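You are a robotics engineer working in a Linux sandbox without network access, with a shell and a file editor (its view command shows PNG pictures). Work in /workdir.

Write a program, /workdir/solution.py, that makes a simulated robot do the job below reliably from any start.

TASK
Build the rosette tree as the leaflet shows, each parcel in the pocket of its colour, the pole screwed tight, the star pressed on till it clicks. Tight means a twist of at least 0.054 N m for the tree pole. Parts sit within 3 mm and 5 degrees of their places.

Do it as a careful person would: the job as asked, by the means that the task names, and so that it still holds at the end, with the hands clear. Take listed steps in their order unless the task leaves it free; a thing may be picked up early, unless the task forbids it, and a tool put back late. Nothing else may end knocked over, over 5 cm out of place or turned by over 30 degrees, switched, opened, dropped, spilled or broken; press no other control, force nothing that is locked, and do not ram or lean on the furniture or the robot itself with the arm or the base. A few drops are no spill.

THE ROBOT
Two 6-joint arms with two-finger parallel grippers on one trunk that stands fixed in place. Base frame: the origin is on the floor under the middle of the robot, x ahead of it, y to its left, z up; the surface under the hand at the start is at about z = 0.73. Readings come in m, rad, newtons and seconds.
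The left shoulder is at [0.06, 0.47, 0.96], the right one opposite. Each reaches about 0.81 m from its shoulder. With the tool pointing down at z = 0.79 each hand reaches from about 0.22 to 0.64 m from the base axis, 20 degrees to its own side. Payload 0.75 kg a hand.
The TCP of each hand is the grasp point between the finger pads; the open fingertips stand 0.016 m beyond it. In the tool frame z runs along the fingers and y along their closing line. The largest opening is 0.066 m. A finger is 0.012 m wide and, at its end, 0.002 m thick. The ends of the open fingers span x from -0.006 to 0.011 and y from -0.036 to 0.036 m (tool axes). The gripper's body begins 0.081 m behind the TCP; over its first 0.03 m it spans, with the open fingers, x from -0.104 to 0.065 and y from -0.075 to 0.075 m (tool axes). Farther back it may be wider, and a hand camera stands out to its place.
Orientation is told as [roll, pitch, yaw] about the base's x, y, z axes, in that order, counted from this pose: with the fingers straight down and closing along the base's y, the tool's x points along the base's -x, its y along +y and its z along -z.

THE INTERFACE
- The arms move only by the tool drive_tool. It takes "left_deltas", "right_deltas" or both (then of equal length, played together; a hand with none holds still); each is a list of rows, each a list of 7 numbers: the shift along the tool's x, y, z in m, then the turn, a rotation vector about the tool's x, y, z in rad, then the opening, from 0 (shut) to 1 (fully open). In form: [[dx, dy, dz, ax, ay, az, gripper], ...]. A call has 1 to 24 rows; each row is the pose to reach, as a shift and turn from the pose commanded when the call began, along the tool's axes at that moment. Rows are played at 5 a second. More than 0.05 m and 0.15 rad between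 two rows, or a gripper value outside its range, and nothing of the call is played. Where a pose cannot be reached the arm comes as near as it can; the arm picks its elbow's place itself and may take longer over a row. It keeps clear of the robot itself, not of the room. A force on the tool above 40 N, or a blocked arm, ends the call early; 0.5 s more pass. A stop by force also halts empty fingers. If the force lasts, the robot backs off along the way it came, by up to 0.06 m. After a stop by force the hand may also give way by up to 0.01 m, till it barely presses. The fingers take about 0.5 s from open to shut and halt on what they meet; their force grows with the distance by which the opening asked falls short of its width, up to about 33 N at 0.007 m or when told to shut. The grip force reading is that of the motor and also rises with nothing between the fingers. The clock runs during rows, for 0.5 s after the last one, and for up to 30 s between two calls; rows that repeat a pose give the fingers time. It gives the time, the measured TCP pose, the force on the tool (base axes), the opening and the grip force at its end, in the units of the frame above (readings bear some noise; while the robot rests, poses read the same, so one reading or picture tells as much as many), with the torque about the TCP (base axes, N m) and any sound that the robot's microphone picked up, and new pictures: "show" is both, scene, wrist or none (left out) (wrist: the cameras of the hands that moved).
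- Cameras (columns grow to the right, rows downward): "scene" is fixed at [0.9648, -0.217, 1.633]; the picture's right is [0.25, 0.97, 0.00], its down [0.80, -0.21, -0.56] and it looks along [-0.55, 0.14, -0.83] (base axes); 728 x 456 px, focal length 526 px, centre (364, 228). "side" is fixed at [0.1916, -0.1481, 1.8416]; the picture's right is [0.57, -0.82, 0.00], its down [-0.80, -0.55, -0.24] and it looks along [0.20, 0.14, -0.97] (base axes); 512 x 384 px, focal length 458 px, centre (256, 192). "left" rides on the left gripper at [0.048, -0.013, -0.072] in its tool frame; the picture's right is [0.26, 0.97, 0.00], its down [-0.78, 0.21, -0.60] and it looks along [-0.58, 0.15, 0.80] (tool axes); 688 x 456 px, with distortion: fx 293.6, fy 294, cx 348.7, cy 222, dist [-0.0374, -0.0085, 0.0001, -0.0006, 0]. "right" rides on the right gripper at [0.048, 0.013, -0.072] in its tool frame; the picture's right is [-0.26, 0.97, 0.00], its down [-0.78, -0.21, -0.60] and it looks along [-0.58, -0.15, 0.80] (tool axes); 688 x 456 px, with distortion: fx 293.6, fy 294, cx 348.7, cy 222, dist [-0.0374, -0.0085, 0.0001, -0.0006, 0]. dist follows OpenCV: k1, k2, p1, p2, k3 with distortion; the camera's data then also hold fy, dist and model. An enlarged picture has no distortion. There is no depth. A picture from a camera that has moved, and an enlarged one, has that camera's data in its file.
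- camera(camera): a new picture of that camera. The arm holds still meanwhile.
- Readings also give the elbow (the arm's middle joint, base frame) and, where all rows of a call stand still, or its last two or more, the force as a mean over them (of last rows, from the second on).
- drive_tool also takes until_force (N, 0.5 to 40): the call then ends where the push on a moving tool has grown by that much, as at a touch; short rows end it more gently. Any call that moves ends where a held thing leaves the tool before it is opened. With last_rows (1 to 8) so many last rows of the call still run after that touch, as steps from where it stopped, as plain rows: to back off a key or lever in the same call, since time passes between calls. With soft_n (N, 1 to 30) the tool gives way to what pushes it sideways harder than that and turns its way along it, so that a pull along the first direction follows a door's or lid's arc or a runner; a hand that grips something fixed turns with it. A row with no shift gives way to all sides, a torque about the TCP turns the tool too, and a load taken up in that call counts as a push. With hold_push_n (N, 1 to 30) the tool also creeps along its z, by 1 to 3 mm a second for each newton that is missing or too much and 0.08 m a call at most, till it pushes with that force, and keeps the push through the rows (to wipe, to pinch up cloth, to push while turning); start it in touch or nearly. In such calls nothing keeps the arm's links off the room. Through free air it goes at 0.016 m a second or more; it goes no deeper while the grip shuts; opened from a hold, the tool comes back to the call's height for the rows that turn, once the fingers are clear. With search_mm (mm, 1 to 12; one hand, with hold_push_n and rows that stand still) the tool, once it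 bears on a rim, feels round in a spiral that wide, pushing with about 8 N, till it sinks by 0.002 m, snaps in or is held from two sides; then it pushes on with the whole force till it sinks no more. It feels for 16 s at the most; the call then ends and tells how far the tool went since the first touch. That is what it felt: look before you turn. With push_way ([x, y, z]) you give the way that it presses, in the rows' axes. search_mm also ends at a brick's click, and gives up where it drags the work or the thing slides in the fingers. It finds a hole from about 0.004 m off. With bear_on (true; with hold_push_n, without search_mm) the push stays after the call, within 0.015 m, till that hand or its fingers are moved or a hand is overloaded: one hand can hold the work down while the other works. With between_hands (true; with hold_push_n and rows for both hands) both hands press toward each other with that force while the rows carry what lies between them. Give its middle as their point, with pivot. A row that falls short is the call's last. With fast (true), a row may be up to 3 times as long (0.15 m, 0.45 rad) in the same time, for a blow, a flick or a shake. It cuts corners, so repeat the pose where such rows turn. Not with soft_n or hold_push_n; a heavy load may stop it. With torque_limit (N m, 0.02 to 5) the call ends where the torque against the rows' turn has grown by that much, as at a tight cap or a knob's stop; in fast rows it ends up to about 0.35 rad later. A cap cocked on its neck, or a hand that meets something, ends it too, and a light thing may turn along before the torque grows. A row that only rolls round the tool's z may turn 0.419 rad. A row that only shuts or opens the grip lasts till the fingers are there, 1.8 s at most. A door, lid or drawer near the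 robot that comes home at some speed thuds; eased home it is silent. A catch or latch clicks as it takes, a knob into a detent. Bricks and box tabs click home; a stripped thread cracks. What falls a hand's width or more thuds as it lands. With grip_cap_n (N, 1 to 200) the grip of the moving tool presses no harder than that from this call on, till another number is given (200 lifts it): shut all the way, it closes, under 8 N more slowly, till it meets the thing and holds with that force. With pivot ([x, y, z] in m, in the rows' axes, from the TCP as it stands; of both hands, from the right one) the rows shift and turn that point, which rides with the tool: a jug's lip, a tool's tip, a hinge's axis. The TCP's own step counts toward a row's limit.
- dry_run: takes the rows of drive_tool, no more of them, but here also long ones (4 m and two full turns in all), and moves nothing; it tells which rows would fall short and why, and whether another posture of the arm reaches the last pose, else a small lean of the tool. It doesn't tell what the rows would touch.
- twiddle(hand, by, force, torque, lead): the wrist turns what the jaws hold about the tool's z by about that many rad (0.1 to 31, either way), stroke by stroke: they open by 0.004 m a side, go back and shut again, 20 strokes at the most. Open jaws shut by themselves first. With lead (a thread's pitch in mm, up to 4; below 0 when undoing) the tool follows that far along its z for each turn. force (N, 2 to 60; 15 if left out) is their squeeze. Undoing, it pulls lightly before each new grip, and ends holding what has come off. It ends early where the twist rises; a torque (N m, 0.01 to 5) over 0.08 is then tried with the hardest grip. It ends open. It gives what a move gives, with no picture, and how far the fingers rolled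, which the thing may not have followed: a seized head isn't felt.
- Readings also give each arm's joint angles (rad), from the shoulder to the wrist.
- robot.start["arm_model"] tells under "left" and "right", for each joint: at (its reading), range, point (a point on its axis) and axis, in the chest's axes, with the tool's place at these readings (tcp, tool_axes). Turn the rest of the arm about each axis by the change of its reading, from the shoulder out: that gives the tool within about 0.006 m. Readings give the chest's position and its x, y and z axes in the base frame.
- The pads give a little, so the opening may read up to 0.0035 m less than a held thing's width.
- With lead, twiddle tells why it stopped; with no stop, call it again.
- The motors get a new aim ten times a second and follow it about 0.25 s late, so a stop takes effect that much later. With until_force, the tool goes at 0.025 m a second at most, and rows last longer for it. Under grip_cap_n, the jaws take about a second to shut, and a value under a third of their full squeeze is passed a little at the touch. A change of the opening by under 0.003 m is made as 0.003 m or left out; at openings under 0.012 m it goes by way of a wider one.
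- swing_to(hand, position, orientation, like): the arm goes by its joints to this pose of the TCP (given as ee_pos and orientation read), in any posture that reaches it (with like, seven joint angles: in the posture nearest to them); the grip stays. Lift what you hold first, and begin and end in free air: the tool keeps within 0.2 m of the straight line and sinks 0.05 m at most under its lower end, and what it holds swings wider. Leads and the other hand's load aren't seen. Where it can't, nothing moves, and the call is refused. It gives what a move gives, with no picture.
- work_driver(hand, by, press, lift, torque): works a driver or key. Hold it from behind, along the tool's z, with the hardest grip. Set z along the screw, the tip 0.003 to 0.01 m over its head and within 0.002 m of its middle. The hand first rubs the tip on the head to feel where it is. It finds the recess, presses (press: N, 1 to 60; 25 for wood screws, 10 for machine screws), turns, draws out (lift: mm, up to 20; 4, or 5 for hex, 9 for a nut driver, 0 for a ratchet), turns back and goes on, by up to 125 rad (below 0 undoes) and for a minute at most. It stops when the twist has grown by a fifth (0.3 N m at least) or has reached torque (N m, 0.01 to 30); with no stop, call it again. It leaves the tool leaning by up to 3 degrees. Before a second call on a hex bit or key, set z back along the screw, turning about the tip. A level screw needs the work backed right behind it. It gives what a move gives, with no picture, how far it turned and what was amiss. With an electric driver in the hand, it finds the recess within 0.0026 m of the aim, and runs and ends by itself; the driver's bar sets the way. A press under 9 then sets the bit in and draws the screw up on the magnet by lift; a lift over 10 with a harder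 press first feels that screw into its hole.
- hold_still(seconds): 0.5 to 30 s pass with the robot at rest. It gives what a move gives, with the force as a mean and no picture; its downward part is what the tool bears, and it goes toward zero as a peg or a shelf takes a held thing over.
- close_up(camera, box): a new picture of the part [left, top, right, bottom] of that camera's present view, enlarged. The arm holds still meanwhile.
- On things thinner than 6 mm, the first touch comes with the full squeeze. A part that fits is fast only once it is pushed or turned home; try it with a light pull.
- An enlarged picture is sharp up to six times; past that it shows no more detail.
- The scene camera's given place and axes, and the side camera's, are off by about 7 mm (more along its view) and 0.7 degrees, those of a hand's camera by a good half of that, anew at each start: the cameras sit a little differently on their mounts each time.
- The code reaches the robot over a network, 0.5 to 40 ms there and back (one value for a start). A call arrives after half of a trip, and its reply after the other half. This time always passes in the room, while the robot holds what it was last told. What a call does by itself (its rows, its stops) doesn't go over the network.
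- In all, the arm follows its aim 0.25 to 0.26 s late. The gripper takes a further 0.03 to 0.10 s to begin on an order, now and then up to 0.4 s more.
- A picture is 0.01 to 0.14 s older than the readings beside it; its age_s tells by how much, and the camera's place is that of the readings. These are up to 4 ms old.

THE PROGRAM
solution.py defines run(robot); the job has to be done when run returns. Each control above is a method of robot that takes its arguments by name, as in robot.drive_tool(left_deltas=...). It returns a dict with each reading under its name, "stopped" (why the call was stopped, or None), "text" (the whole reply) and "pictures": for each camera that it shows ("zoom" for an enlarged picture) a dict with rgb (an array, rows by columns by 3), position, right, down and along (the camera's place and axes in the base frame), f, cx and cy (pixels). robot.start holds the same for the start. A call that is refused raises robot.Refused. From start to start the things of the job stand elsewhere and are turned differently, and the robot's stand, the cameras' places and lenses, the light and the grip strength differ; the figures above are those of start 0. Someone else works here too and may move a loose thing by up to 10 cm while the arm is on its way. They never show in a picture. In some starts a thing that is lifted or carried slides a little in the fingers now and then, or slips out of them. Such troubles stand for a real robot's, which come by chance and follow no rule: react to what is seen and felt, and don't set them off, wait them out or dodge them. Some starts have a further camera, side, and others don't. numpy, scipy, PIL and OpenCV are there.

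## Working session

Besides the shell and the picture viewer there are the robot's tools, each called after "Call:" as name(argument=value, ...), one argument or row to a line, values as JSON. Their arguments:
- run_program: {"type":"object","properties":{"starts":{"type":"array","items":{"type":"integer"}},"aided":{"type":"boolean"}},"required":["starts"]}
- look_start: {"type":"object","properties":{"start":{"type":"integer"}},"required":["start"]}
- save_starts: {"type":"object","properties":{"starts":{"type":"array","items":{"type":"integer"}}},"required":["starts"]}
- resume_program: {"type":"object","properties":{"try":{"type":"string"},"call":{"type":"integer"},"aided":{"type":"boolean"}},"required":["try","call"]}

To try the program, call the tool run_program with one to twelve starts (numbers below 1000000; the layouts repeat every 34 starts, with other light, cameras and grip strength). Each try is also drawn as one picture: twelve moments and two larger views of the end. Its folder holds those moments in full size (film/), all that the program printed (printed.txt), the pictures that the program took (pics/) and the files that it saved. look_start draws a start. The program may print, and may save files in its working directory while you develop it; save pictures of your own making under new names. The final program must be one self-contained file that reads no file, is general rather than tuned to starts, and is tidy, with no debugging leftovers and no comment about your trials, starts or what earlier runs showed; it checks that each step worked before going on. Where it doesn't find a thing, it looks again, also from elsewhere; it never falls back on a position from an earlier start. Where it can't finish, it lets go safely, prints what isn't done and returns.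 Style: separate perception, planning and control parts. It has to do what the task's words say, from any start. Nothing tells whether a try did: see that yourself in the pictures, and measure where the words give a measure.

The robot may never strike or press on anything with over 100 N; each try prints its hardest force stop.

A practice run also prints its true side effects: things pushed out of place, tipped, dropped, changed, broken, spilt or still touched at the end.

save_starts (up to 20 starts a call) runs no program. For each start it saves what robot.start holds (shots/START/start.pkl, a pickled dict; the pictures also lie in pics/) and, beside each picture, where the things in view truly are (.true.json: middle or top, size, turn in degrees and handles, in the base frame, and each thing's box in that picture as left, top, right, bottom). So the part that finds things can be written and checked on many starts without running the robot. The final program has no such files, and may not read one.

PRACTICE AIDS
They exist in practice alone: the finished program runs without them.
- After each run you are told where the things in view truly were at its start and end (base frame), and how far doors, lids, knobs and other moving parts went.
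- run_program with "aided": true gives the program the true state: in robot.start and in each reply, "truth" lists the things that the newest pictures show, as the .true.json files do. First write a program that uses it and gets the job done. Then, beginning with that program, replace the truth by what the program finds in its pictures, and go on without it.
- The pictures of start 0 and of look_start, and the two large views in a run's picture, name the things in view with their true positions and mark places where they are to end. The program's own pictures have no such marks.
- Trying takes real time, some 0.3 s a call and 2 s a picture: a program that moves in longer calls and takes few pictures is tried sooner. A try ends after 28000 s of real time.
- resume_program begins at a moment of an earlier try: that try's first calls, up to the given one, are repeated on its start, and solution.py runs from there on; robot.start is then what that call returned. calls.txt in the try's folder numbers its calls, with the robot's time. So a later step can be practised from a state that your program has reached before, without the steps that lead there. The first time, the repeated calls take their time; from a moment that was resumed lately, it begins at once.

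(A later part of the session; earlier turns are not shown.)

```bash
cd /workdir && cat src/00_header.py src/10_geometry.py src/15_shapes.py src/20_control.py
```

```text
"""Builds the rosette tree: parcels, pole, trunk, rosettes with beads between them, and the star."""

import collections
import functools
import itertools
import math

import cv2
import numpy as np
from scipy.spatial.transform import Rotation

FULL_OPENING = 0.066
TABLE, MAT = 0.730, 0.739


# =============================================================================================
# Geometry and kinematics
# =============================================================================================

UP = np.array([0.0, 0.0, 1.0])
TOOL_DOWN = np.diag([-1.0, 1.0, -1.0])


def unit(v):
    return v / np.linalg.norm(v, axis=-1, keepdims=True)


def wrap(angle, period=2 * np.pi):
    return (angle + period / 2) % period - period / 2


def rot_z(a):
    c, s = math.cos(a), math.sin(a)
    return np.array([[c, -s, 0.0], [s, c, 0.0], [0.0, 0.0, 1.0]])


def rot_y(a):
    c, s = math.cos(a), math.sin(a)
    return np.array([[c, 0.0, s], [0.0, 1.0, 0.0], [-s, 0.0, c]])


def rot_exp(vector):
    return cv2.Rodrigues(np.asarray(vector, float))[0]


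def rot_log(matrix):
    return Rotation.from_matrix(matrix).as_rotvec()


def rot_between(a, b):
    """The smallest rotation that takes the unit vector a to b."""
    axis = np.cross(a, b)
    sine = np.linalg.norm(axis)
    return np.eye(3) if sine < 1e-9 else rot_exp(axis / sine * math.atan2(sine, a @ b))


def angle_between(a, b):
    return math.atan2(np.linalg.norm(np.cross(a, b)), a @ b)


def level(heading):
    return np.array([math.cos(heading), math.sin(heading), 0.0])


def tool_axes(heading, lean):
    """Tool axes with a level closing line, the fingers leaning from straight down to `heading`."""
    return rot_z(heading) @ rot_y(-lean) @ TOOL_DOWN


class Pose:
    """A rigid transform with the rotation R and the position p."""

    def __init__(self, R=None, p=(0.0, 0.0, 0.0)):
        self.R = np.eye(3) if R is None else R
        self.p = np.array(p, float)

    def __matmul__(self, other):
        return Pose(self.R @ other.R, self.R @ other.p + self.p)

    def inverse(self):
        return Pose(self.R.T, -self.R.T @ self.p)

    def apply(self, points):
        return np.asarray(points) @ self.R.T + self.p

    def shifted(self, shift):
        return Pose(self.R, self.p + shift)

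    def turned(self, rotation, centre):
        return Pose(rotation @ self.R, rotation @ (self.p - centre) + centre)

    def gap(self, other):
        """Distance and angle to another pose."""
        cosine = (np.sum(self.R * other.R) - 1) / 2
        return np.linalg.norm(self.p - other.p), math.acos(min(1.0, max(-1.0, cosine)))

    def towards(self, other, part):
        turn = rot_exp(part * rot_log(self.R.T @ other.R))
        return Pose(self.R @ turn, self.p + part * (other.p - self.p))


class Linkage:
    """One arm's kinematics. Joints: waist, shoulder, elbow, forearm roll, wrist pitch, roll."""

    JOINTS = [0, 1, 3, 4, 5, 6]

    def __init__(self, model, chest):
        points = np.array(model["point"])[self.JOINTS]
        axes = np.array(model["axis"])[self.JOINTS]
        forearm, hand = points[4] - points[2], np.array(model["tcp"]) - points[4]
        self.signs = np.sign([axes[0, 2], 1, 1, axes[3] @ forearm, 1, axes[5] @ hand])
        at = self.from_readings(model["at"])
        self.shoulder = points[1] + np.round(chest, 2)
        self.upper = (rot_z(at[0]) @ rot_y(at[1])).T @ (points[2] - points[1]) * [1, 0, 1]
        self.forearm, self.hand = np.linalg.norm(forearm), np.linalg.norm(hand)
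        self.limits = np.sort(np.array(model["range"])[self.JOINTS] * self.signs[:, None])

    def from_readings(self, angles):
        return np.array(angles)[self.JOINTS] * self.signs

    def to_readings(self, q):
        return np.insert(q * self.signs, 2, 0.0).tolist()

    def within_limits(self, q):
        return bool(((q > self.limits[:, 0] + 0.1) & (q < self.limits[:, 1] - 0.1)).all())

    def chain(self, q):
        """Elbow, wrist, tool pose and the joints' axes."""
        waist = rot_z(q[0])
        fore = waist @ rot_y(q[1] + q[2])
        rolled = fore @ rot_z(q[3])
        R = rolled @ rot_y(q[4]) @ rot_z(q[5])
        elbow = self.shoulder + waist @ rot_y(q[1]) @ self.upper
        wrist = elbow + self.forearm * fore[:, 2]
        axes = np.array([UP, waist[:, 1], waist[:, 1], fore[:, 2], rolled[:, 1], R[:, 2]])
        return elbow, wrist, Pose(R, wrist + self.hand * R[:, 2]), axes

    def forward(self, q):
        return self.chain(q)[2]

    def jacobian(self, q):
        elbow, wrist, tool, axes = self.chain(q)
        origins = np.array([self.shoulder, self.shoulder, elbow, wrist, wrist, wrist])
        return np.vstack([np.cross(axes, tool.p - origins).T, axes.T])

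    def inverse(self, pose, near=None):
        """Joint angles for a pose, with the wrist posture nearest to `near`; None if too far."""
        x, y, z = pose.p - self.hand * pose.R[:, 2] - self.shoulder
        upper, crook = math.hypot(self.upper[0], self.upper[2]), math.atan2(*self.upper[::2])
        cosine = (x * x + y * y + z * z - upper ** 2 - self.forearm ** 2) / (2 * upper * self.forearm)
        if abs(cosine) >= 1:
            return None
        bend = math.acos(cosine)
        rise = math.atan2(self.forearm * math.sin(bend), upper + self.forearm * cosine)
        arm = [math.atan2(y, x), math.atan2(math.hypot(x, y), z) - rise - crook, bend + crook]
        rest = (rot_z(arm[0]) @ rot_y(arm[1] + arm[2])).T @ pose.R
        roll, pitch = math.atan2(rest[1, 2], rest[0, 2]), math.acos(min(1.0, max(-1.0, rest[2, 2])))
        if abs(wrap(roll - (0.0 if near is None else near[3]))) > np.pi / 2:
            roll, pitch = wrap(roll + np.pi), -pitch
        last = (rot_z(roll) @ rot_y(pitch)).T @ rest
        return np.array(arm + [roll, pitch, math.atan2(last[1, 0], last[0, 0])])
# =============================================================================================
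# The shapes of the parts and of the hand
# =============================================================================================

class Solid:
    """A surface of quadrilaterals that knows which of its edges a camera sees.

    Each loft is a stack of closed rings, listed so that the outside is on the right when one
    walks along the rings' own way (counter-clockwise) with the next ring overhead. It comes with
    one material per band; bands whose material is None only hide other things.
    """

    def __init__(self, *lofts):
        quads, materials, edges, sides = [], [], [], []
        for rings, bands in lofts:
            count, first = rings.shape[1], len(quads)
            for k, j in itertools.product(range(len(bands)), range(count)):
                here, after = first + k * count + j, (j + 1) % count
                quads.append([rings[k, j], rings[k, after], rings[k + 1, after], rings[k + 1, j]])
                materials.append(bands[k])
                edges.append([rings[k, after], rings[k + 1, after]])
                sides.append([here, here - j + after])
                if k:
                    edges.append([rings[k, j], rings[k, after]])
                    sides.append([here, here - count])
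        self.quads, self.materials = np.array(quads), np.array(materials, object)
        normals = np.cross(self.quads[:, 2] - self.quads[:, 0], self.quads[:, 3] - self.quads[:, 1])
        self.areas, self.normals = np.linalg.norm(normals, axis=1) / 2, unit(normals)
        drawn = np.array([m is not None for m in materials])[np.array(sides)].all(1)
        self.edges, self.sides = np.array(edges)[drawn], np.array(sides)[drawn]
        self.sharp = (self.normals[self.sides[:, 0]] * self.normals[self.sides[:, 1]]).sum(1) < 0.8

    def cloud(self, spacing):
        """Points all over the surface, about `spacing` apart."""
        points = []
        for a, b, c, d in self.quads:
            u, v = (np.linspace(0, 1, int(np.linalg.norm(spans, axis=1).max() / spacing) + 2)[:, None]
                    for spans in ([b - a, c - d], [d - a, c - b]))
            points.append(((a + u * (b - a)) * (1 - v[:, None]) + (d + u * (c - d)) * v[:, None]).reshape(-1, 3))
        points = np.concatenate(points)
        return points[np.unique(np.round(points / spacing / 0.7), axis=0, return_index=True)[1]]

    def facing(self, eye):
        return ((eye - self.quads[:, 0]) * self.normals).sum(1) > 0

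    def hides(self, points, eye):
        """Which points lie behind this solid, seen from `eye`."""
        front = self.facing(eye)
        quads, normals, rays = self.quads[front] - eye, self.normals[front], points - eye
        walls = np.cross(np.roll(quads, -1, axis=1), quads)
        within = (rays @ walls.reshape(-1, 3).T).reshape(len(points), len(quads), 4).min(2) >= -1e-14
        return (within & (rays @ normals.T < (quads[:, 0] * normals).sum(1) - 1.5e-4)).any(1)

    def outline(self, eye, spacing):
        """Points and directions along the creases and contours that are seen from `eye`."""
        front = self.facing(eye)[self.sides].sum(1)
        edges = self.edges[(front == 1) | (self.sharp & (front == 2))]
        spans = edges[:, 1] - edges[:, 0]
        ends = np.cumsum(np.linalg.norm(spans, axis=1))
        places = np.arange(spacing / 2, ends[-1], spacing)
        which = np.searchsorted(ends, places)
        along = unit(spans[which])
        points = edges[which, 1] - along * (ends[which] - places)[:, None]
        seen = ~self.hides(points, eye)
        return points[seen], along[seen]


def ring(xy, z):
    return np.c_[xy, np.full(len(xy), z)]


def lathe(profile, bands, count=24):
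    """A loft round the z axis through (radius, height) points in millimetres, from the foot up."""
    angles = np.arange(count) * 2 * np.pi / count
    circle = np.c_[np.cos(angles), np.sin(angles)] * 2 / (1 + math.cos(np.pi / count))
    return np.array([ring(r * circle, z) for r, z in profile]) / 1000, bands


def prism(polygon, profile, bands, centre=(0, 0)):
    """A loft of a polygon through (scale, height) points, in millimetres."""
    return np.array([ring(scale * np.array(polygon) + centre, z) for scale, z in profile]) / 1000, bands


SQUARE = [(0.5, -0.5), (0.5, 0.5), (-0.5, 0.5), (-0.5, -0.5)]
BORE = [(6.5, 0), (5.55, -0.95)]
POCKETS = [(colour, np.array([0.036 * x, 0.036 * y, -0.008]))
           for colour, x, y in [("blue", 1, 1), ("blue", -1, -1), ("red", 1, -1), ("red", -1, 1)]]
BASE_HEIGHT, POCKET_DEPTH, POLE_LENGTH, STUD_LENGTH = 0.022, 0.008, 0.230, 0.0065

# Each part's frame lies in the middle of its top; the star's at the mouth of its socket.
BEAD = Solid(lathe([(5.55, -9.05), (6.5, -10), (8.8, -10), (10.1, -8.5), (10.8, -6.7), (11, -5), (10.8, -3.3),
                    (10.1, -1.5), (8.8, 0)] + BORE + [(5.55, -9.05)], ["bore"] + ["red"] * 8 + ["bore"] * 2))
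TRUNK = Solid(lathe([(0, -50), (13, -50), (13, -0.2), (12.8, 0)] + BORE + [(5.55, -49)], ["brown"] * 4 + ["bore"] * 2))
CUP = Solid(lathe([(0, -32), (14, -32), (14, 0), (6.3, 0), (6.3, -20)], ["wood"] * 3 + ["bore"]))
POLE = Solid(lathe([(0, -236.5), (3, -236.5), (3, -230), (5, -230), (5, -1.8), (3.2, 0), (0, 0)],
                   ["steel"] * 2 + ["wood"] * 4))
POLE_TOP = Solid(lathe([(5, -14), (5, -1.8), (3.2, 0), (0, 0)], ["wood"] * 3))
POLE_FOOT = Solid(lathe([(0, -6.5), (3, -6.5), (3, 0), (5, 0), (5, 60)], ["steel"] * 2 + ["wood"] * 2))
PARCEL = Solid(prism(SQUARE, [(0, -24), (26, -24), (26, 0), (0, 0)], ["paper"] * 3))
POST = Solid(lathe([(0, -9), (4, -9), (4, 0), (0, 0)], ["wood"] * 3))
LEAFLET = Solid(prism([(0, -215), (4, -215), (4, 215), (0, 215)], [(1, 0), (1, 330), (0.9, 331)], ["paper"] * 2))


def base_solid(size=120, pocket=27, hole=3.5):
    lofts = [prism(SQUARE, [(size, -8), (size, 0), (size - 1, 0)], ["brown"] * 2),
             lathe([(8, 0), (hole, 0), (hole, -8)], ["brown", "bore"])]
    for colour, floor in POCKETS:
        rings, bands = prism(SQUARE, [(size / 2, 0), (pocket, 0), (pocket, -8), (0, -8)],
                             ["brown", "brown", colour], 1000 * floor[:2])
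        rings[0, :, :2] += np.sign(floor[:2]) * size / 4000 - floor[:2]
        lofts.append((rings, bands))
    return Solid(*lofts)


BASE = base_solid()


def rosette_solid(radius, foot):
    return Solid(lathe([(0, -15), (radius, -foot), (radius, 9 - foot), (11, -11), (11, 0)] + BORE + [(5.55, -14)],
                       [None, None, None, "wood", "wood", "bore", "bore"]))


def star_solid():
    angles = np.pi / 2 + np.arange(10) * np.pi / 5
    points = np.c_[np.cos(angles), np.sin(angles)] * np.tile([25, 12.3], 5)[:, None]
    rings, bands = prism(points, [(0, -4), (1, -4), (1, 4), (0, 4)], ["glitter"] * 3, (0, 27))
    socket = lathe([(5.3, 10), (5.3, 1), (6.3, 0), (9.7, 0), (9.7, 16), (0, 16)], ["bore"] * 2 + ["gold"] * 3)
    return Solid((rings[..., [2, 0, 1]], bands), socket)


STAR = star_solid()


@functools.lru_cache(64)
def fingers(width):
    """Both fingers at an opening, in the tool's frame."""
    sections = [(-72, -20, 20, 7.5, 29), (-52, -29, 28, 6.8, 28), (-34, -22.5, 17, 5.0, 25), (16.3, -1.6, 8.3, 0, 1.6)]
    rings = np.array([ring([(x1, y0), (x1, y1), (x0, y1), (x0, y0)], z) for z, x0, x1, y0, y1 in sections])
    rings = np.r_[rings, rings[-1:] * 0 + rings[-1].mean(0)] / 1000 + [0, width / 2, 0]
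    return Solid(*[(side + [0, 0.001, 0], [None] * 4) for side in (rings, rings[:, ::-1] * [1, -1, 1])])


def slab(outline, y0, y1):
    """A part of the hand: an outline in the tool's x and z, drawn out along y."""
    rings, bands = prism(outline, [(0, y0), (1, y0), (1, y1), (0, y1)], [None] * 3, np.zeros(2))
    rings[[0, -1], :, :2] = rings[1, :, :2].mean(0)
    return rings[..., [0, 2, 1]], bands


def hand_body(side):
    """The fingers' rail, the motor and wrist, the hand's camera, and the bracket opposite."""
    camera = 13 if side == "right" else -13
    return Solid(slab([(-35, -72), (30, -72), (30, -102), (-35, -102)], -75, 75),
                 slab([(-35, -102), (35, -102), (35, -225), (-35, -225)], -40, 40),
                 slab([(43, -71), (65, -71), (65, -93), (30, -105), (30, -90)], camera - 14, camera + 14),
                 slab([(-35, -95), (-95, -88), (-104, -93), (-113, -115), (-80, -135), (-35, -125)], -35, 35))
# =============================================================================================
# Control
# =============================================================================================

class Trouble(Exception):
    """A step did not go as planned."""


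class Arm:
    """Moves one arm to true poses, making up for its encoder offsets, sag and friction.

    `motor` holds the joint angles as the motors read them, `q` the true ones. `part` is what the
    hand holds and `hold` that part's pose in the tool's frame.
    """

    ROW_SHIFT, ROW_TURN, ROW_JOINT = 0.04, 0.13, 0.2
    AT_REST = np.array([3, 3, 3, 8, 8, 8]) * 1e-4
    STIFFNESS = np.array([58, 300, 380, 60, 60, 20])

    def __init__(self, robot, side):
        self.robot, self.side = robot, side
        self.links = Linkage(robot.start["arm_model"][side], robot.start["chest position"])
        self.offsets, self.lens_error = np.zeros(6), Pose()
        self.learned_lag = {1: np.zeros(6), -1: np.zeros(6)}
        self.opening, self.sounds = FULL_OPENING, []
        self.part = self.hold = None
        self.note(robot.start)
        self.aim, self.aim_joints = self.links.forward(self.motor), self.motor.copy()
        self.lens = View(robot.start["pictures"][side], side)
        self.mount = self.aim.inverse() @ self.lens.read
        self.body = hand_body(side).cloud(0.012)

    # ----- readings

    def note(self, reply):
        """Takes over the readings of a reply; the fine TCP reading refines the coarse joints."""
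        def read(name):
            return reply[f"{self.side}_{name}"]
        coarse = self.links.from_readings(read("joint angles"))
        model = self.links.forward(coarse)
        axes = Rotation.from_euler("xyz", read("orientation")).as_matrix() @ TOOL_DOWN
        miss = np.r_[read("ee_pos") - model.p, rot_log(axes @ model.R.T)]
        weights = 1 / np.array([1e-4] * 3 + [1.2e-3] * 3)
        J = self.links.jacobian(coarse) * weights[:, None]
        self.motor = coarse + np.linalg.solve(J.T @ J + np.eye(6) / 7e-4 ** 2, J.T @ (miss * weights))
        self.width, self.force = read("grip_width"), np.array(read("force"))
        self.sounds += [line for line in reply["text"].splitlines() if line.startswith("heard")]
        self.reply, self.rested = reply, False

    @property
    def q(self):
        return self.motor + self.offsets

    @property
    def pose(self):
        return self.links.forward(self.q)

    def lag(self, q, way):
        """How far each joint stands from its command while it turns in the direction `way`."""
        _, _, tool, axes = self.links.chain(q)
        upper, fore = math.sin(q[1] + 0.2), math.sin(q[1] + q[2])
        _, hand, _, roll, pitch, _ = axes @ np.cross(UP, tool.R[:, 2])
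        rising = np.array([-3.2, -3.3 + 8 * upper + 1.1 * fore + 3.5 * hand, -4.5 + 4.2 * fore + 1.7 * hand,
                           -3.5 + 4.9 * roll - 1.1 * abs(roll), -4.5 + 4.9 * pitch - 1.1 * abs(pitch), -4.5])
        falling = np.array([2.4, 5.6 + 28.8 * upper + 21.5 * fore + 4.9 * hand, 14 * fore - 1.9 * hand,
                            4.5 + 4.9 * roll + 1.1 * abs(roll), 2.8 + 4.9 * pitch + 1.1 * abs(pitch), 3.0])
        return ((rising / 1000 + self.learned_lag[1]) * (1 + way)
                + (falling / 1000 + self.learned_lag[-1]) * (1 - way)) / 2

    # ----- moves

    def play(self, commands, **options):
        """Plays motor commands, one a row, in as few calls as the row limits allow."""
        rows, last = [], self.aim
        for command in commands:
            pose = self.links.forward(command)
            shift, turn = last.gap(pose)
            parts = int(max(shift / 0.049, turn / 0.147)) + 1
            rows += [last.towards(pose, k / parts) for k in range(1, parts)] + [pose]
            last = pose
        for first in range(0, len(rows), 24):
            batch, back = rows[first:first + 24], self.aim.inverse()
            deltas = [[*step.p, *rot_log(step.R), self.opening / FULL_OPENING] for step in (back @ row for row in batch)]
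            self.note(self.robot.drive_tool(**{f"{self.side}_deltas": np.array(deltas).tolist()}, **options))
            self.aim, stop = batch[-1], self.reply["stopped"]
            if stop or "out of reach" in self.reply["text"]:
                self.swing(self.q)
                if "left the tool" in str(stop) and self.width > 0.005:
                    gaps = [np.abs(command - self.aim_joints).max() for command in commands]
                    return self.play(commands[np.argmin(gaps):], **options)
                raise Trouble(f"the {self.side} arm did not get there: {stop or 'out of reach'}")
        self.aim_joints = np.array(commands[-1])

    def swing(self, q):
        """Goes by the joints to true angles; the command is known exactly after it."""
        command = q - self.offsets - self.lag(q, np.clip((q - self.q) / 0.01, -1, 1))
        pose = self.links.forward(command)
        angles = Rotation.from_matrix(pose.R @ TOOL_DOWN).as_euler("xyz")
        try:
            self.note(self.robot.swing_to(hand=self.side, position=pose.p.tolist(), orientation=angles.tolist(),
                                          like=self.links.to_readings(command)))
        except self.robot.Refused as refusal:
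            raise Trouble(f"the {self.side} arm cannot swing there: {refusal}") from None
        self.aim, self.aim_joints = pose, command

    def follow(self, path, pace=1.0, rest=1, **options):
        """Goes through true joint waypoints, leading each joint by its friction."""
        points = [self.q]
        for target in path:
            start = points[-1]
            probes = [self.links.forward(start + (target - start) * k / 4) for k in range(5)]
            shift, turn = 4 * np.max([a.gap(b) for a, b in zip(probes, probes[1:])], axis=0)
            size = max(shift / self.ROW_SHIFT, turn / self.ROW_TURN, np.abs(target - start).max() / self.ROW_JOINT)
            count = int(size / pace) + 1
            points += [start + (target - start) * k / count for k in range(1, count + 1)]
        commands = [q - self.offsets - self.lag(q, np.clip((q - before) / self.AT_REST / 2, -1, 1))
                    for before, q in zip(points, points[1:])]
        self.play(commands + commands[-1:] * rest, **options)

    def through(self, poses, **options):
        path = [self.q]
        for pose in poses:
            path.append(self.links.inverse(pose, path[-1]))
            if path[-1] is None:
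                raise Trouble(f"a pose is out of the {self.side} arm's reach")
        self.follow(path[1:], **options)

    def line(self, goal, **options):
        """Goes straight to a pose."""
        start = self.pose
        shift, turn = start.gap(goal)
        count = int(max(shift / 0.02, turn / 0.1)) + 1
        self.through([start.towards(goal, k / count) for k in range(1, count + 1)], **options)

    def nudge(self, goal, point=np.zeros(3), free=True):
        """One short step to a pose near by; gives by how much a point of the tool's frame misses.

        In free air it also learns the joints' lag.
        """
        now, scale = self.pose, np.array([1, 1, 1, 0.06, 0.06, 0.06])
        miss = np.r_[goal.apply(point) - now.apply(point), rot_log(goal.R @ now.R.T)]
        J = self.links.jacobian(self.q)
        J[:3] += np.cross(J[3:].T, now.R @ point).T
        J *= scale[:, None]
        step = np.linalg.solve(J.T @ J + 0.012 ** 2 * np.eye(6), J.T @ (miss * scale))
        way = np.sign(step) * (np.abs(step) > self.AT_REST)
        target = self.motor + step * np.abs(way)
        self.play([target - self.lag(self.q, way)] * 2)
        for sense, learned in self.learned_lag.items():
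            learned[:3] += (0.5 * free * np.clip(self.motor - target, -0.008, 0.008) * (way == sense))[:3]
        return self.pose.apply(point) - goal.apply(point)

    def home_in(self, goal, point=np.zeros(3), lead=0.003 * UP, tolerance=0.0006):
        """Comes to a pose in shrinking steps from one side, until it is there within the tolerance."""
        for share in (1, 0.4, 0, 0, 0, 0, 0):
            miss = self.nudge(goal.shifted(share * lead), point)
            if not share and np.linalg.norm(miss * [1, 1, 0.6]) < tolerance:
                break

    def press(self, rest, force):
        """Bears down with a force from the motor angles at which it rests on something."""
        J = self.links.jacobian(self.q)
        way = -np.sign(J[2]) * (np.abs(J[2]) > 0.02)
        self.play([rest - self.lag(self.q, way) - force * J[2] / self.STIFFNESS] * 2)

    def relax(self):
        """Takes the strain out of the joints, so that they do not creep."""
        self.play([self.motor - self.lag(self.q, 0)])
        self.rested = True

    def grip(self, opening, rows=3, **options):
        """Sets the fingers' opening, in metres, and waits for them."""
        self.opening = opening
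        self.play([self.aim_joints] * rows, **options)

    # ----- the hand's camera

    def true_camera(self, view):
        """Where the camera truly was when it took a picture."""
        mount = self.links.forward(view.motor).inverse() @ view.read
        return self.links.forward(view.motor + self.offsets) @ self.lens_error @ mount

    def camera_at(self, tool):
        """The hand's camera as it stands, or would stand, with the tool at a pose."""
        self.lens.pose = tool @ self.lens_error @ self.mount
        return self.lens

    def look(self, point=None, radius=None):
        """Takes a picture at rest, enlarged to a radius round a point if those are given."""
        if not self.rested:
            self.relax()
        if point is None:
            reply = self.robot.camera(camera=self.side)
        else:
            lens = self.camera_at(self.pose)
            size = np.array(lens.size)
            zoom = np.clip(size[1] / 2 / lens.K[0, 0] * np.linalg.norm(point - lens.pose.p) / radius, 1, 6)
            corner = np.clip(lens.project(point) - size / zoom / 2, 0, size - size / zoom)
            reply = self.robot.close_up(camera=self.side, box=np.r_[corner, corner + size / zoom].astype(int).tolist())
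        view = View(reply["pictures"][self.side if point is None else "zoom"], self.side)
        view.motor, view.tool, view.width = self.motor, self.pose, self.width
        view.pose = self.true_camera(view)
        view.screens = [(fingers(self.width), view.tool)]
        return view
```

```bash
cd /workdir && cat src/60_crew.py src/65_build.py
```

```text
# =============================================================================================
# Control: getting about, looking, taking and letting go
# =============================================================================================

class Missing(Trouble):
    """A part is not where it was believed to be."""


class Crew:
    """Both arms in the scene."""

    def __init__(self, robot):
        self.arms = {side: Arm(robot, side) for side in ("left", "right")}
        self.scene = Scene()
        self.planner = Planner(self.scene, list(self.arms.values()))
        self.casts = {}

    def travel(self, arm, goal):
        """Swings to some joint angles by a free route."""
        for stop in route(Figure(arm, arm.width, loaded=True), self.planner.room(arm), arm.q, goal):
            start = arm.q
            count = int(np.abs((stop - start) * [1, 1, 1, 0.5, 0.5, 0.3]).max()) + 1
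            for k in range(1, count + 1):
                arm.swing(start + (stop - start) * k / count)

    def park(self, arm):
        parked = posture(arm, *PARKED)
        if np.abs(arm.q - parked).max() > 0.1:
            self.travel(arm, parked)

    def watch(self, arm, stops, point, radius):
        """Close pictures of a place from each of some postures."""
        views = []
        for q in stops:
            self.travel(arm, q)
            views.append(arm.look(point, radius))
        return views

    # ----- surveys

    def first_survey(self):
        """Looks the table over, calibrates the arms from the pictures and finds everything."""
        scene, views = self.scene, []
        for arm in self.arms.values():
            arm.swing(posture(arm, *PARKED))
        for arm in self.arms.values():
            for stop in SURVEY:
                arm.swing(posture(arm, *stop))
                views.append(arm.look())
            arm.swing(posture(arm, *PARKED))
        points, _ = calibrate(self.arms, views)
        self.casts = {side: colour_cast([view for view in views if view.side == side]) for side in self.arms}
        scene.leaflet = find_leaflet(points)
        finder = Finder(scene, views, self.casts, scene.screens())
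        scene.mat, scene.base = finder.find_mat(), finder.find_base()
        scene.posts = finder.find_posts()
        finder.find_parts()

    def survey(self):
        """Finds all loose parts anew."""
        views = []
        for arm in self.arms.values():
            self.park(arm)
        for arm in self.arms.values():
            arm.grip(FULL_OPENING)
            for q in (posture(arm, *stop) for stop in SURVEY):
                if self.planner.room(arm).clearance(Figure(arm, arm.width).at(q)) > 0.02:
                    self.travel(arm, q)
                    views.append(arm.look())
            self.park(arm)
        Finder(self.scene, views, self.casts, self.scene.screens()).find_parts()

    # ----- taking and letting go

    def check_lying(self, part, views, reach):
        """Brings a lying part's pose up to date from close pictures."""
        fit = gauge(part.solid, views, part.pose, part.spread, reach, self.scene.others(part))
        if fit.support < 0.4:
            raise Missing(f"the {part.name} is not where it was seen")
        part.pose = fit.pose

    def check_held(self, arm, radius=0.02):
        """Brings the held part's pose in the hand up to date; gives the picture."""
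        part = arm.part
        view = arm.look(arm.pose.apply([0.004, 0, 0.012]), max(radius, part.sight))
        fit = gauge_held(part.solid, view, arm.pose @ arm.hold, self.scene.others(part))
        if arm.width < 0.005 or fit.support < 0.35:
            raise Missing(f"the {part.name} is not in the hand")
        arm.hold = arm.pose.inverse() @ fit.pose
        return view

    def take(self, part, run):
        arm, grasp, way_in = run.arm, run.grasp.pose, run.poses[0].p - run.poses[-1].p
        part.pose = planned = run.poses[-1] @ grasp.inverse()
        self.park(self.planner.other(arm))
        arm.grip(run.opening)
        tools = poses_around(run.poses[0], (0, 20, 40), (-35, 0, 35), (-20, 0, 20))
        target, seen_at = (part.solid, part.pose), (part.pose @ grasp).apply([0.004, 0, 0.012])
        stops = vantages(arm, self.planner.room(arm), tools, run.joints[0], target, self.scene.others(part), run.poses[-1])
        views = self.watch(arm, stops, seen_at, part.sight + 0.012)
        self.check_lying(part, views, 0.01)
        if planned.gap(part.pose)[0] > 0.008:
            raise Trouble(f"the {part.name} has shifted")
        self.travel(arm, arm.links.inverse((part.pose @ grasp).shifted(way_in), arm.q))
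        arm.line((part.pose @ grasp).shifted(way_in / 5), pace=0.6)
        arm.nudge((part.pose @ grasp).shifted(way_in / 10))
        self.check_lying(part, views + [arm.look(seen_at, part.sight)], 0.004)
        arm.home_in(part.pose @ grasp, lead=way_in / 20, tolerance=0.001)
        arm.relax()
        miss = arm.pose.inverse() @ part.pose @ grasp
        arm.grip(run.grasp.width + 0.006, rows=2)
        arm.grip(0, rows=7, grip_cap_n=part.squeeze)
        arm.part, arm.hold, part.pose = part, Pose(miss.R, miss.p * [1, 0, 1]) @ run.grasp.firm.pose.inverse(), None
        arm.line(arm.pose.shifted(UP * HOVER), pace=0.6)
        self.check_held(arm)

    def let_go(self, arm, opening, way_out):
        """Opens the fingers and draws them off; gives a close picture of the part left behind."""
        part, seen_at = arm.part, arm.pose.apply([0.004, 0, 0.012])
        part.pose, arm.part = arm.pose @ arm.hold, None
        arm.relax()
        arm.grip(opening, rows=4)
        arm.line(arm.pose.shifted(way_out), pace=0.6)
        return arm.look(seen_at, part.sight + 0.01)

    def put_down(self, arm, grasp, spot):
        """Lays the held part on the mat."""
        part = arm.part
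        run = self.planner.take(arm, part, grasp, spot)
        if not run:
            raise Trouble(f"the {part.name} cannot be laid down there")
        lying = run.poses[-1] @ grasp.pose.inverse()
        self.travel(arm, run.joints[0])
        self.check_held(arm)
        tool = lying @ arm.hold.inverse()
        arm.line(tool.shifted(0.01 * UP), pace=0.6)
        arm.home_in(tool.shifted(0.001 * UP), tolerance=0.0015)
        self.let_go(arm, run.opening, UP * HOVER)
        part.spread = [0.006, 0.006, 0.003, part.wobble, part.wobble, 0.3]
# =============================================================================================
# Control: building the tree
# =============================================================================================

class Builder(Crew):
    """Puts the parts in their places."""

    def seat_parcel(self, arm, run):
        """Lowers the parcel into its pocket, looking at both before each small step."""
        scene, part = self.scene, arm.part
        pocket = scene.base.inverse() @ run.poses[3] @ arm.hold
        rim = pocket.shifted(POCKET_DEPTH * UP)

        def tool(height):
            return scene.base @ rim.shifted(height * UP) @ arm.hold.inverse()

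        self.travel(arm, run.joints[0])
        self.check_held(arm)
        arm.line(tool(0.008), pace=0.6)
        for _ in range(20):
            view = self.check_held(arm, 0.045)
            self.check_base([view], [(part.solid, arm.pose @ arm.hold)])
            tip = arm.hold.apply(part.tip)
            miss = arm.pose.apply(tip) - tool(0).apply(tip)
            if miss[2] < -0.002:
                break
            if miss[2] > 0.003 or np.linalg.norm(miss[:2]) > 0.0007:
                arm.home_in(tool(0.001), tip, 0.002 * UP, 0.0005)
            else:
                for height in (-0.001, -0.0035):
                    arm.nudge(tool(height), tip, free=False)
        else:
            raise Trouble(f"the {part.name} does not go into its pocket")
        arm.nudge(tool(0.001 - POCKET_DEPTH), tip, free=False)
        view = self.let_go(arm, run.opening, run.poses[-1].p - run.poses[-2].p)
        self.check_seated(part, view, scene.base @ pocket, [(BASE, scene.base)])

    def check_base(self, views, screens):
        scene = self.scene
        fit = gauge(BASE, views, scene.base, [0.002] * 3 + [0.004, 0.004, 0.02], 0.005, scene.others(None) + screens)
        if fit.support < 0.35:
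            raise Trouble("the base is not where it was seen")
        scene.base = fit.pose

    def check_seated(self, part, view, seat, screens=()):
        fit = gauge(part.solid, [view], seat, [0.0015, 0.0015, 0.002, 0.05, 0.05, 0.1], 0.005, [*self.scene.others(part), *screens])
        if fit.support < 0.35 or abs(fit.pose.p[2] - seat.p[2]) > 0.003:
            raise Missing(f"the {part.name} does not sit in its place")
        part.pose, part.placed = seat, True

    # ----- the pole

    def check_pole_foot(self, watcher, views):
        """Measures the base and the pole that stands in it or hangs over it; gives the pole's pose."""
        holder = self.planner.other(watcher)
        guess = self.scene.pole.pose or holder.pose @ holder.hold
        self.check_base(views, [(POLE, guess)])
        foot = guess @ Pose(None, -POLE_LENGTH * UP)
        fit = gauge(POLE_FOOT, views, foot, [0.003] * 3 + [0.03, 0.03, 0.001], 0.007, self.scene.others(self.scene.pole))
        if fit.support < 0.3:
            raise Missing("the pole's foot is not in sight")
        return fit.pose @ Pose(None, POLE_LENGTH * UP)

    def seat_pole(self, arm, run):
        """Sets the pole's stud into the base while the other hand watches, and screws it tight."""
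        scene, pole, watcher = self.scene, arm.part, self.planner.other(arm)
        upright = scene.base.inverse() @ run.poses[1] @ arm.hold

        def tool(gap):
            return scene.base @ upright.shifted(gap * UP) @ arm.hold.inverse()

        self.travel(arm, run.joints[0])
        self.check_held(arm)
        arm.line(tool(STUD_LENGTH + 0.012), pace=0.6)
        arm.relax()
        watcher.grip(FULL_OPENING)
        room = self.planner.room(watcher, [shape for q in run.joints for shape in arm_blocks(arm, q)])
        heading = math.atan2(*(scene.base.p - watcher.links.shoulder)[1::-1])
        tools = poses_facing(scene.base.p + 0.01 * UP, heading + np.linspace(-1, 1, 7))
        stops = vantages(watcher, room, tools, None, (POLE_FOOT, scene.base), scene.others(pole))
        views = self.watch(watcher, stops, scene.base.p + 0.02 * UP, 0.045)
        arm.hold = arm.pose.inverse() @ self.check_pole_foot(watcher, views)
        for attempt in range(12):
            tip = arm.hold.apply(pole.tip)
            aside = 0.0004 * math.sqrt(attempt) * level(2.4 * attempt)
            arm.home_in(tool(STUD_LENGTH + 0.0015).shifted(aside), tip, tolerance=0.0005)
            for depth in (0.0005, 0.003, 0.0055):
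                arm.nudge(tool(STUD_LENGTH - depth).shifted(aside), tip, free=False)
            arm.relax()
            seen = self.check_pole_foot(watcher, [watcher.look(scene.base.p + 0.02 * UP, 0.045)])
            gap = scene.base.inverse().apply(seen.p)[2] - POLE_LENGTH
            arm.hold = arm.pose.inverse() @ seen
            if gap < STUD_LENGTH - 0.002:
                break
            arm.line(tool(STUD_LENGTH + 0.005), pace=0.3)
        else:
            raise Trouble("the pole's stud does not go into the base")
        self.screw(arm, run, watcher)

    def screw(self, arm, run, watcher):
        """Turns the pole stroke by stroke until it sinks no further, and then some more."""
        scene, pole = self.scene, arm.part
        stroke = (len(run.poses) - 2) * 2 * np.pi / pole.turns
        grasp, gaps = run.grasp.pose, []

        def turn(angle, sink=0.0):
            start, count = arm.pose, int(abs(angle) / 0.1) + 1
            arm.through([start.turned(rot_z(angle * k / count), scene.base.p).shifted(-UP * sink * k / count)
                         for k in range(1, count + 1)])

        turn(-stroke, 0.001)
        pole.pose, arm.part = scene.seats(pole)[0], None
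        start = run.poses[1] @ grasp.inverse()
        for count in range(40):
            arm.relax()
            arm.grip(0.024)
            seen = self.check_pole_foot(watcher, [watcher.look(scene.base.p + 0.02 * UP, 0.045)])
            gaps.append(scene.base.inverse().apply(seen.p)[2] - POLE_LENGTH)
            recent = np.array(gaps[-int(4 / stroke) - 1:])
            if len(gaps) * stroke > 16 and recent[0] - recent[-1] < 0.0002:
                break
            turn(stroke)
            tool = Pose(rot_between(start.R[:, 2], scene.base.R[:, 2]) @ start.R, scene.seats(pole)[0].p) @ grasp
            arm.home_in(tool, lead=0 * UP, tolerance=0.001)
            arm.grip(0, rows=5, grip_cap_n=pole.squeeze)
            turn(-stroke, 0.001)
        else:
            raise Trouble("the pole does not come tight")
        arm.line(backed_off(arm.pose), pace=0.6)
        pole.pose, pole.placed = scene.seats(pole)[0], True

    # ----- what goes onto the pole

    def check_pole_top(self, arm, run):
        """Measures the pole's top with the camera of the hand that is to put something on it."""
        scene, part, pole = self.scene, arm.part, self.scene.pole
        level_with_top = run.poses[3].shifted(UP * (pole.pose.p[2] - run.poses[3].p[2]))
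        clear = 1000 * part.radius + 20
        tools = poses_around(level_with_top, (0, clear / 2, clear, clear + 25), (-clear, -30, 0, 30, clear), (-18, 5, 30))
        screens = scene.others(pole)
        stops = vantages(arm, self.planner.room(arm), tools, run.joints[0], (POLE_TOP, pole.pose), screens)
        views = []
        for q in stops:
            views += self.watch(arm, [q], pole.pose.p - 0.005 * UP, 0.018)
            views[-1].screens.append((part.solid, arm.pose @ arm.hold))
        fit = gauge(POLE_TOP, views, pole.pose, [0.003] * 3 + [0.003] * 3, 0.008, screens)
        if fit.support < 0.35:
            raise Trouble("the pole's top is not where it should be")
        pole.pose = Pose(rot_between(UP, unit(fit.pose.p - scene.base.p)), fit.pose.p)

    def thread(self, arm, run):
        """Sets the held part on the pole's top and guides it down to its seat."""
        scene, part = self.scene, arm.part
        axes = (run.poses[3] @ arm.hold).R

        def tool(depth):
            R = rot_between(axes[:, 2], scene.pole.pose.R[:, 2]) @ axes
            return Pose(R, scene.pole.pose.apply(-depth * UP - part.tip)) @ arm.hold.inverse()

        for _ in range(4):
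            self.check_pole_top(arm, run)
            self.travel(arm, arm.links.inverse(tool(-0.028), arm.q))
            self.check_held(arm)
            tip, hold = arm.hold.apply(part.tip), arm.hold
            arm.line(tool(-0.009), pace=0.6)
            arm.home_in(tool(-0.002), tip)
            for depth in (0.0005, 0.003, 0.006):
                miss = arm.nudge(tool(depth), tip, free=False)
            self.check_held(arm)
            if arm.pose.apply(arm.hold.apply(part.tip))[2] < scene.pole.pose.p[2] - 0.003:
                break
            arm.line(arm.pose.shifted(0.03 * UP), pace=0.4)
        else:
            raise Trouble(f"the {part.name} does not go onto the pole")
        seat = Pose(axes, scene.seats(part)[0].p)
        arm.line(tool(scene.pole.pose.p[2] - seat.apply(part.tip)[2] - 0.0025), pace=0.5)
        view = self.let_go(arm, run.opening, run.poses[-1].p - run.poses[-2].p)
        if part.kind == "star":
            return self.press_star(arm, part, view, seat)
        self.check_seated(part, view, seat)

    def press_star(self, arm, star, view, seat):
        """Bears on the star's shoulders, harder and harder, until it clicks."""
        star.pose = gauge(STAR, [view], seat, [0.001, 0.001, 0.003, 0.05, 0.05, 0.1], 0.005).pose
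        R = arm.pose.R
        tool = Pose(R, np.r_[seat.p[:2], star.pose.p[2] + 0.0365] - R @ [0.0105 * np.sign(-R[2, 0]), 0.001, 0.004])
        arm.line(arm.pose.shifted(0.04 * UP), pace=0.6)
        arm.grip(0.022)
        arm.line(tool.shifted(0.02 * UP), pace=0.6)
        arm.home_in(tool.shifted(0.002 * UP), lead=0.006 * UP)
        arm.nudge(tool.shifted(-0.001 * UP), free=False)
        rest = arm.motor
        for force in range(2, 36, 2):
            if any("snap" in sound or "click" in sound for sound in arm.sounds) or arm.force[2] > 32:
                break
            arm.press(rest, force)
        arm.relax()
        arm.line(arm.pose.shifted(0.025 * UP), pace=0.6)
        arm.line(backed_off(arm.pose), pace=0.6)
        if not any("snap" in sound or "click" in sound for sound in arm.sounds):
            raise Trouble("the star has not clicked")
        star.pose, star.placed = seat, True

    # ----- the job

    def run_errand(self, errand):
        part, arm, grasp = errand.part, errand.take.arm, errand.take.grasp.firm
        self.take(part, errand.take)
        if errand.spot:
            return self.put_down(arm, grasp, errand.spot)
        run = self.planner.put(arm, part, grasp, arm.hold)
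        if not run:
            raise Trouble(f"the {part.name} cannot be put in its place as it is held")
        {"parcel": self.seat_parcel, "pole": self.seat_pole}.get(part.kind, self.thread)(arm, run)

    def prepare(self):
        self.first_survey()
        for _ in range(4):
            errand = self.planner.rescue()
            if not errand:
                break
            self.run_errand(errand)

    def build(self):
        while self.scene.loose():
            names = [part.name for part in self.scene.parts]
            wanted = names[len(names) - len(self.scene.loose())]
            errand = self.planner.errand(next(part for part in self.scene.loose() if part.name == wanted))
            if not errand:
                raise Trouble(f"no way to bring the {wanted}")
            self.run_errand(errand)
        for arm in self.arms.values():
            self.park(arm)


def run(robot):
    builder = Builder(robot)
    builder.prepare()
    builder.build()
```

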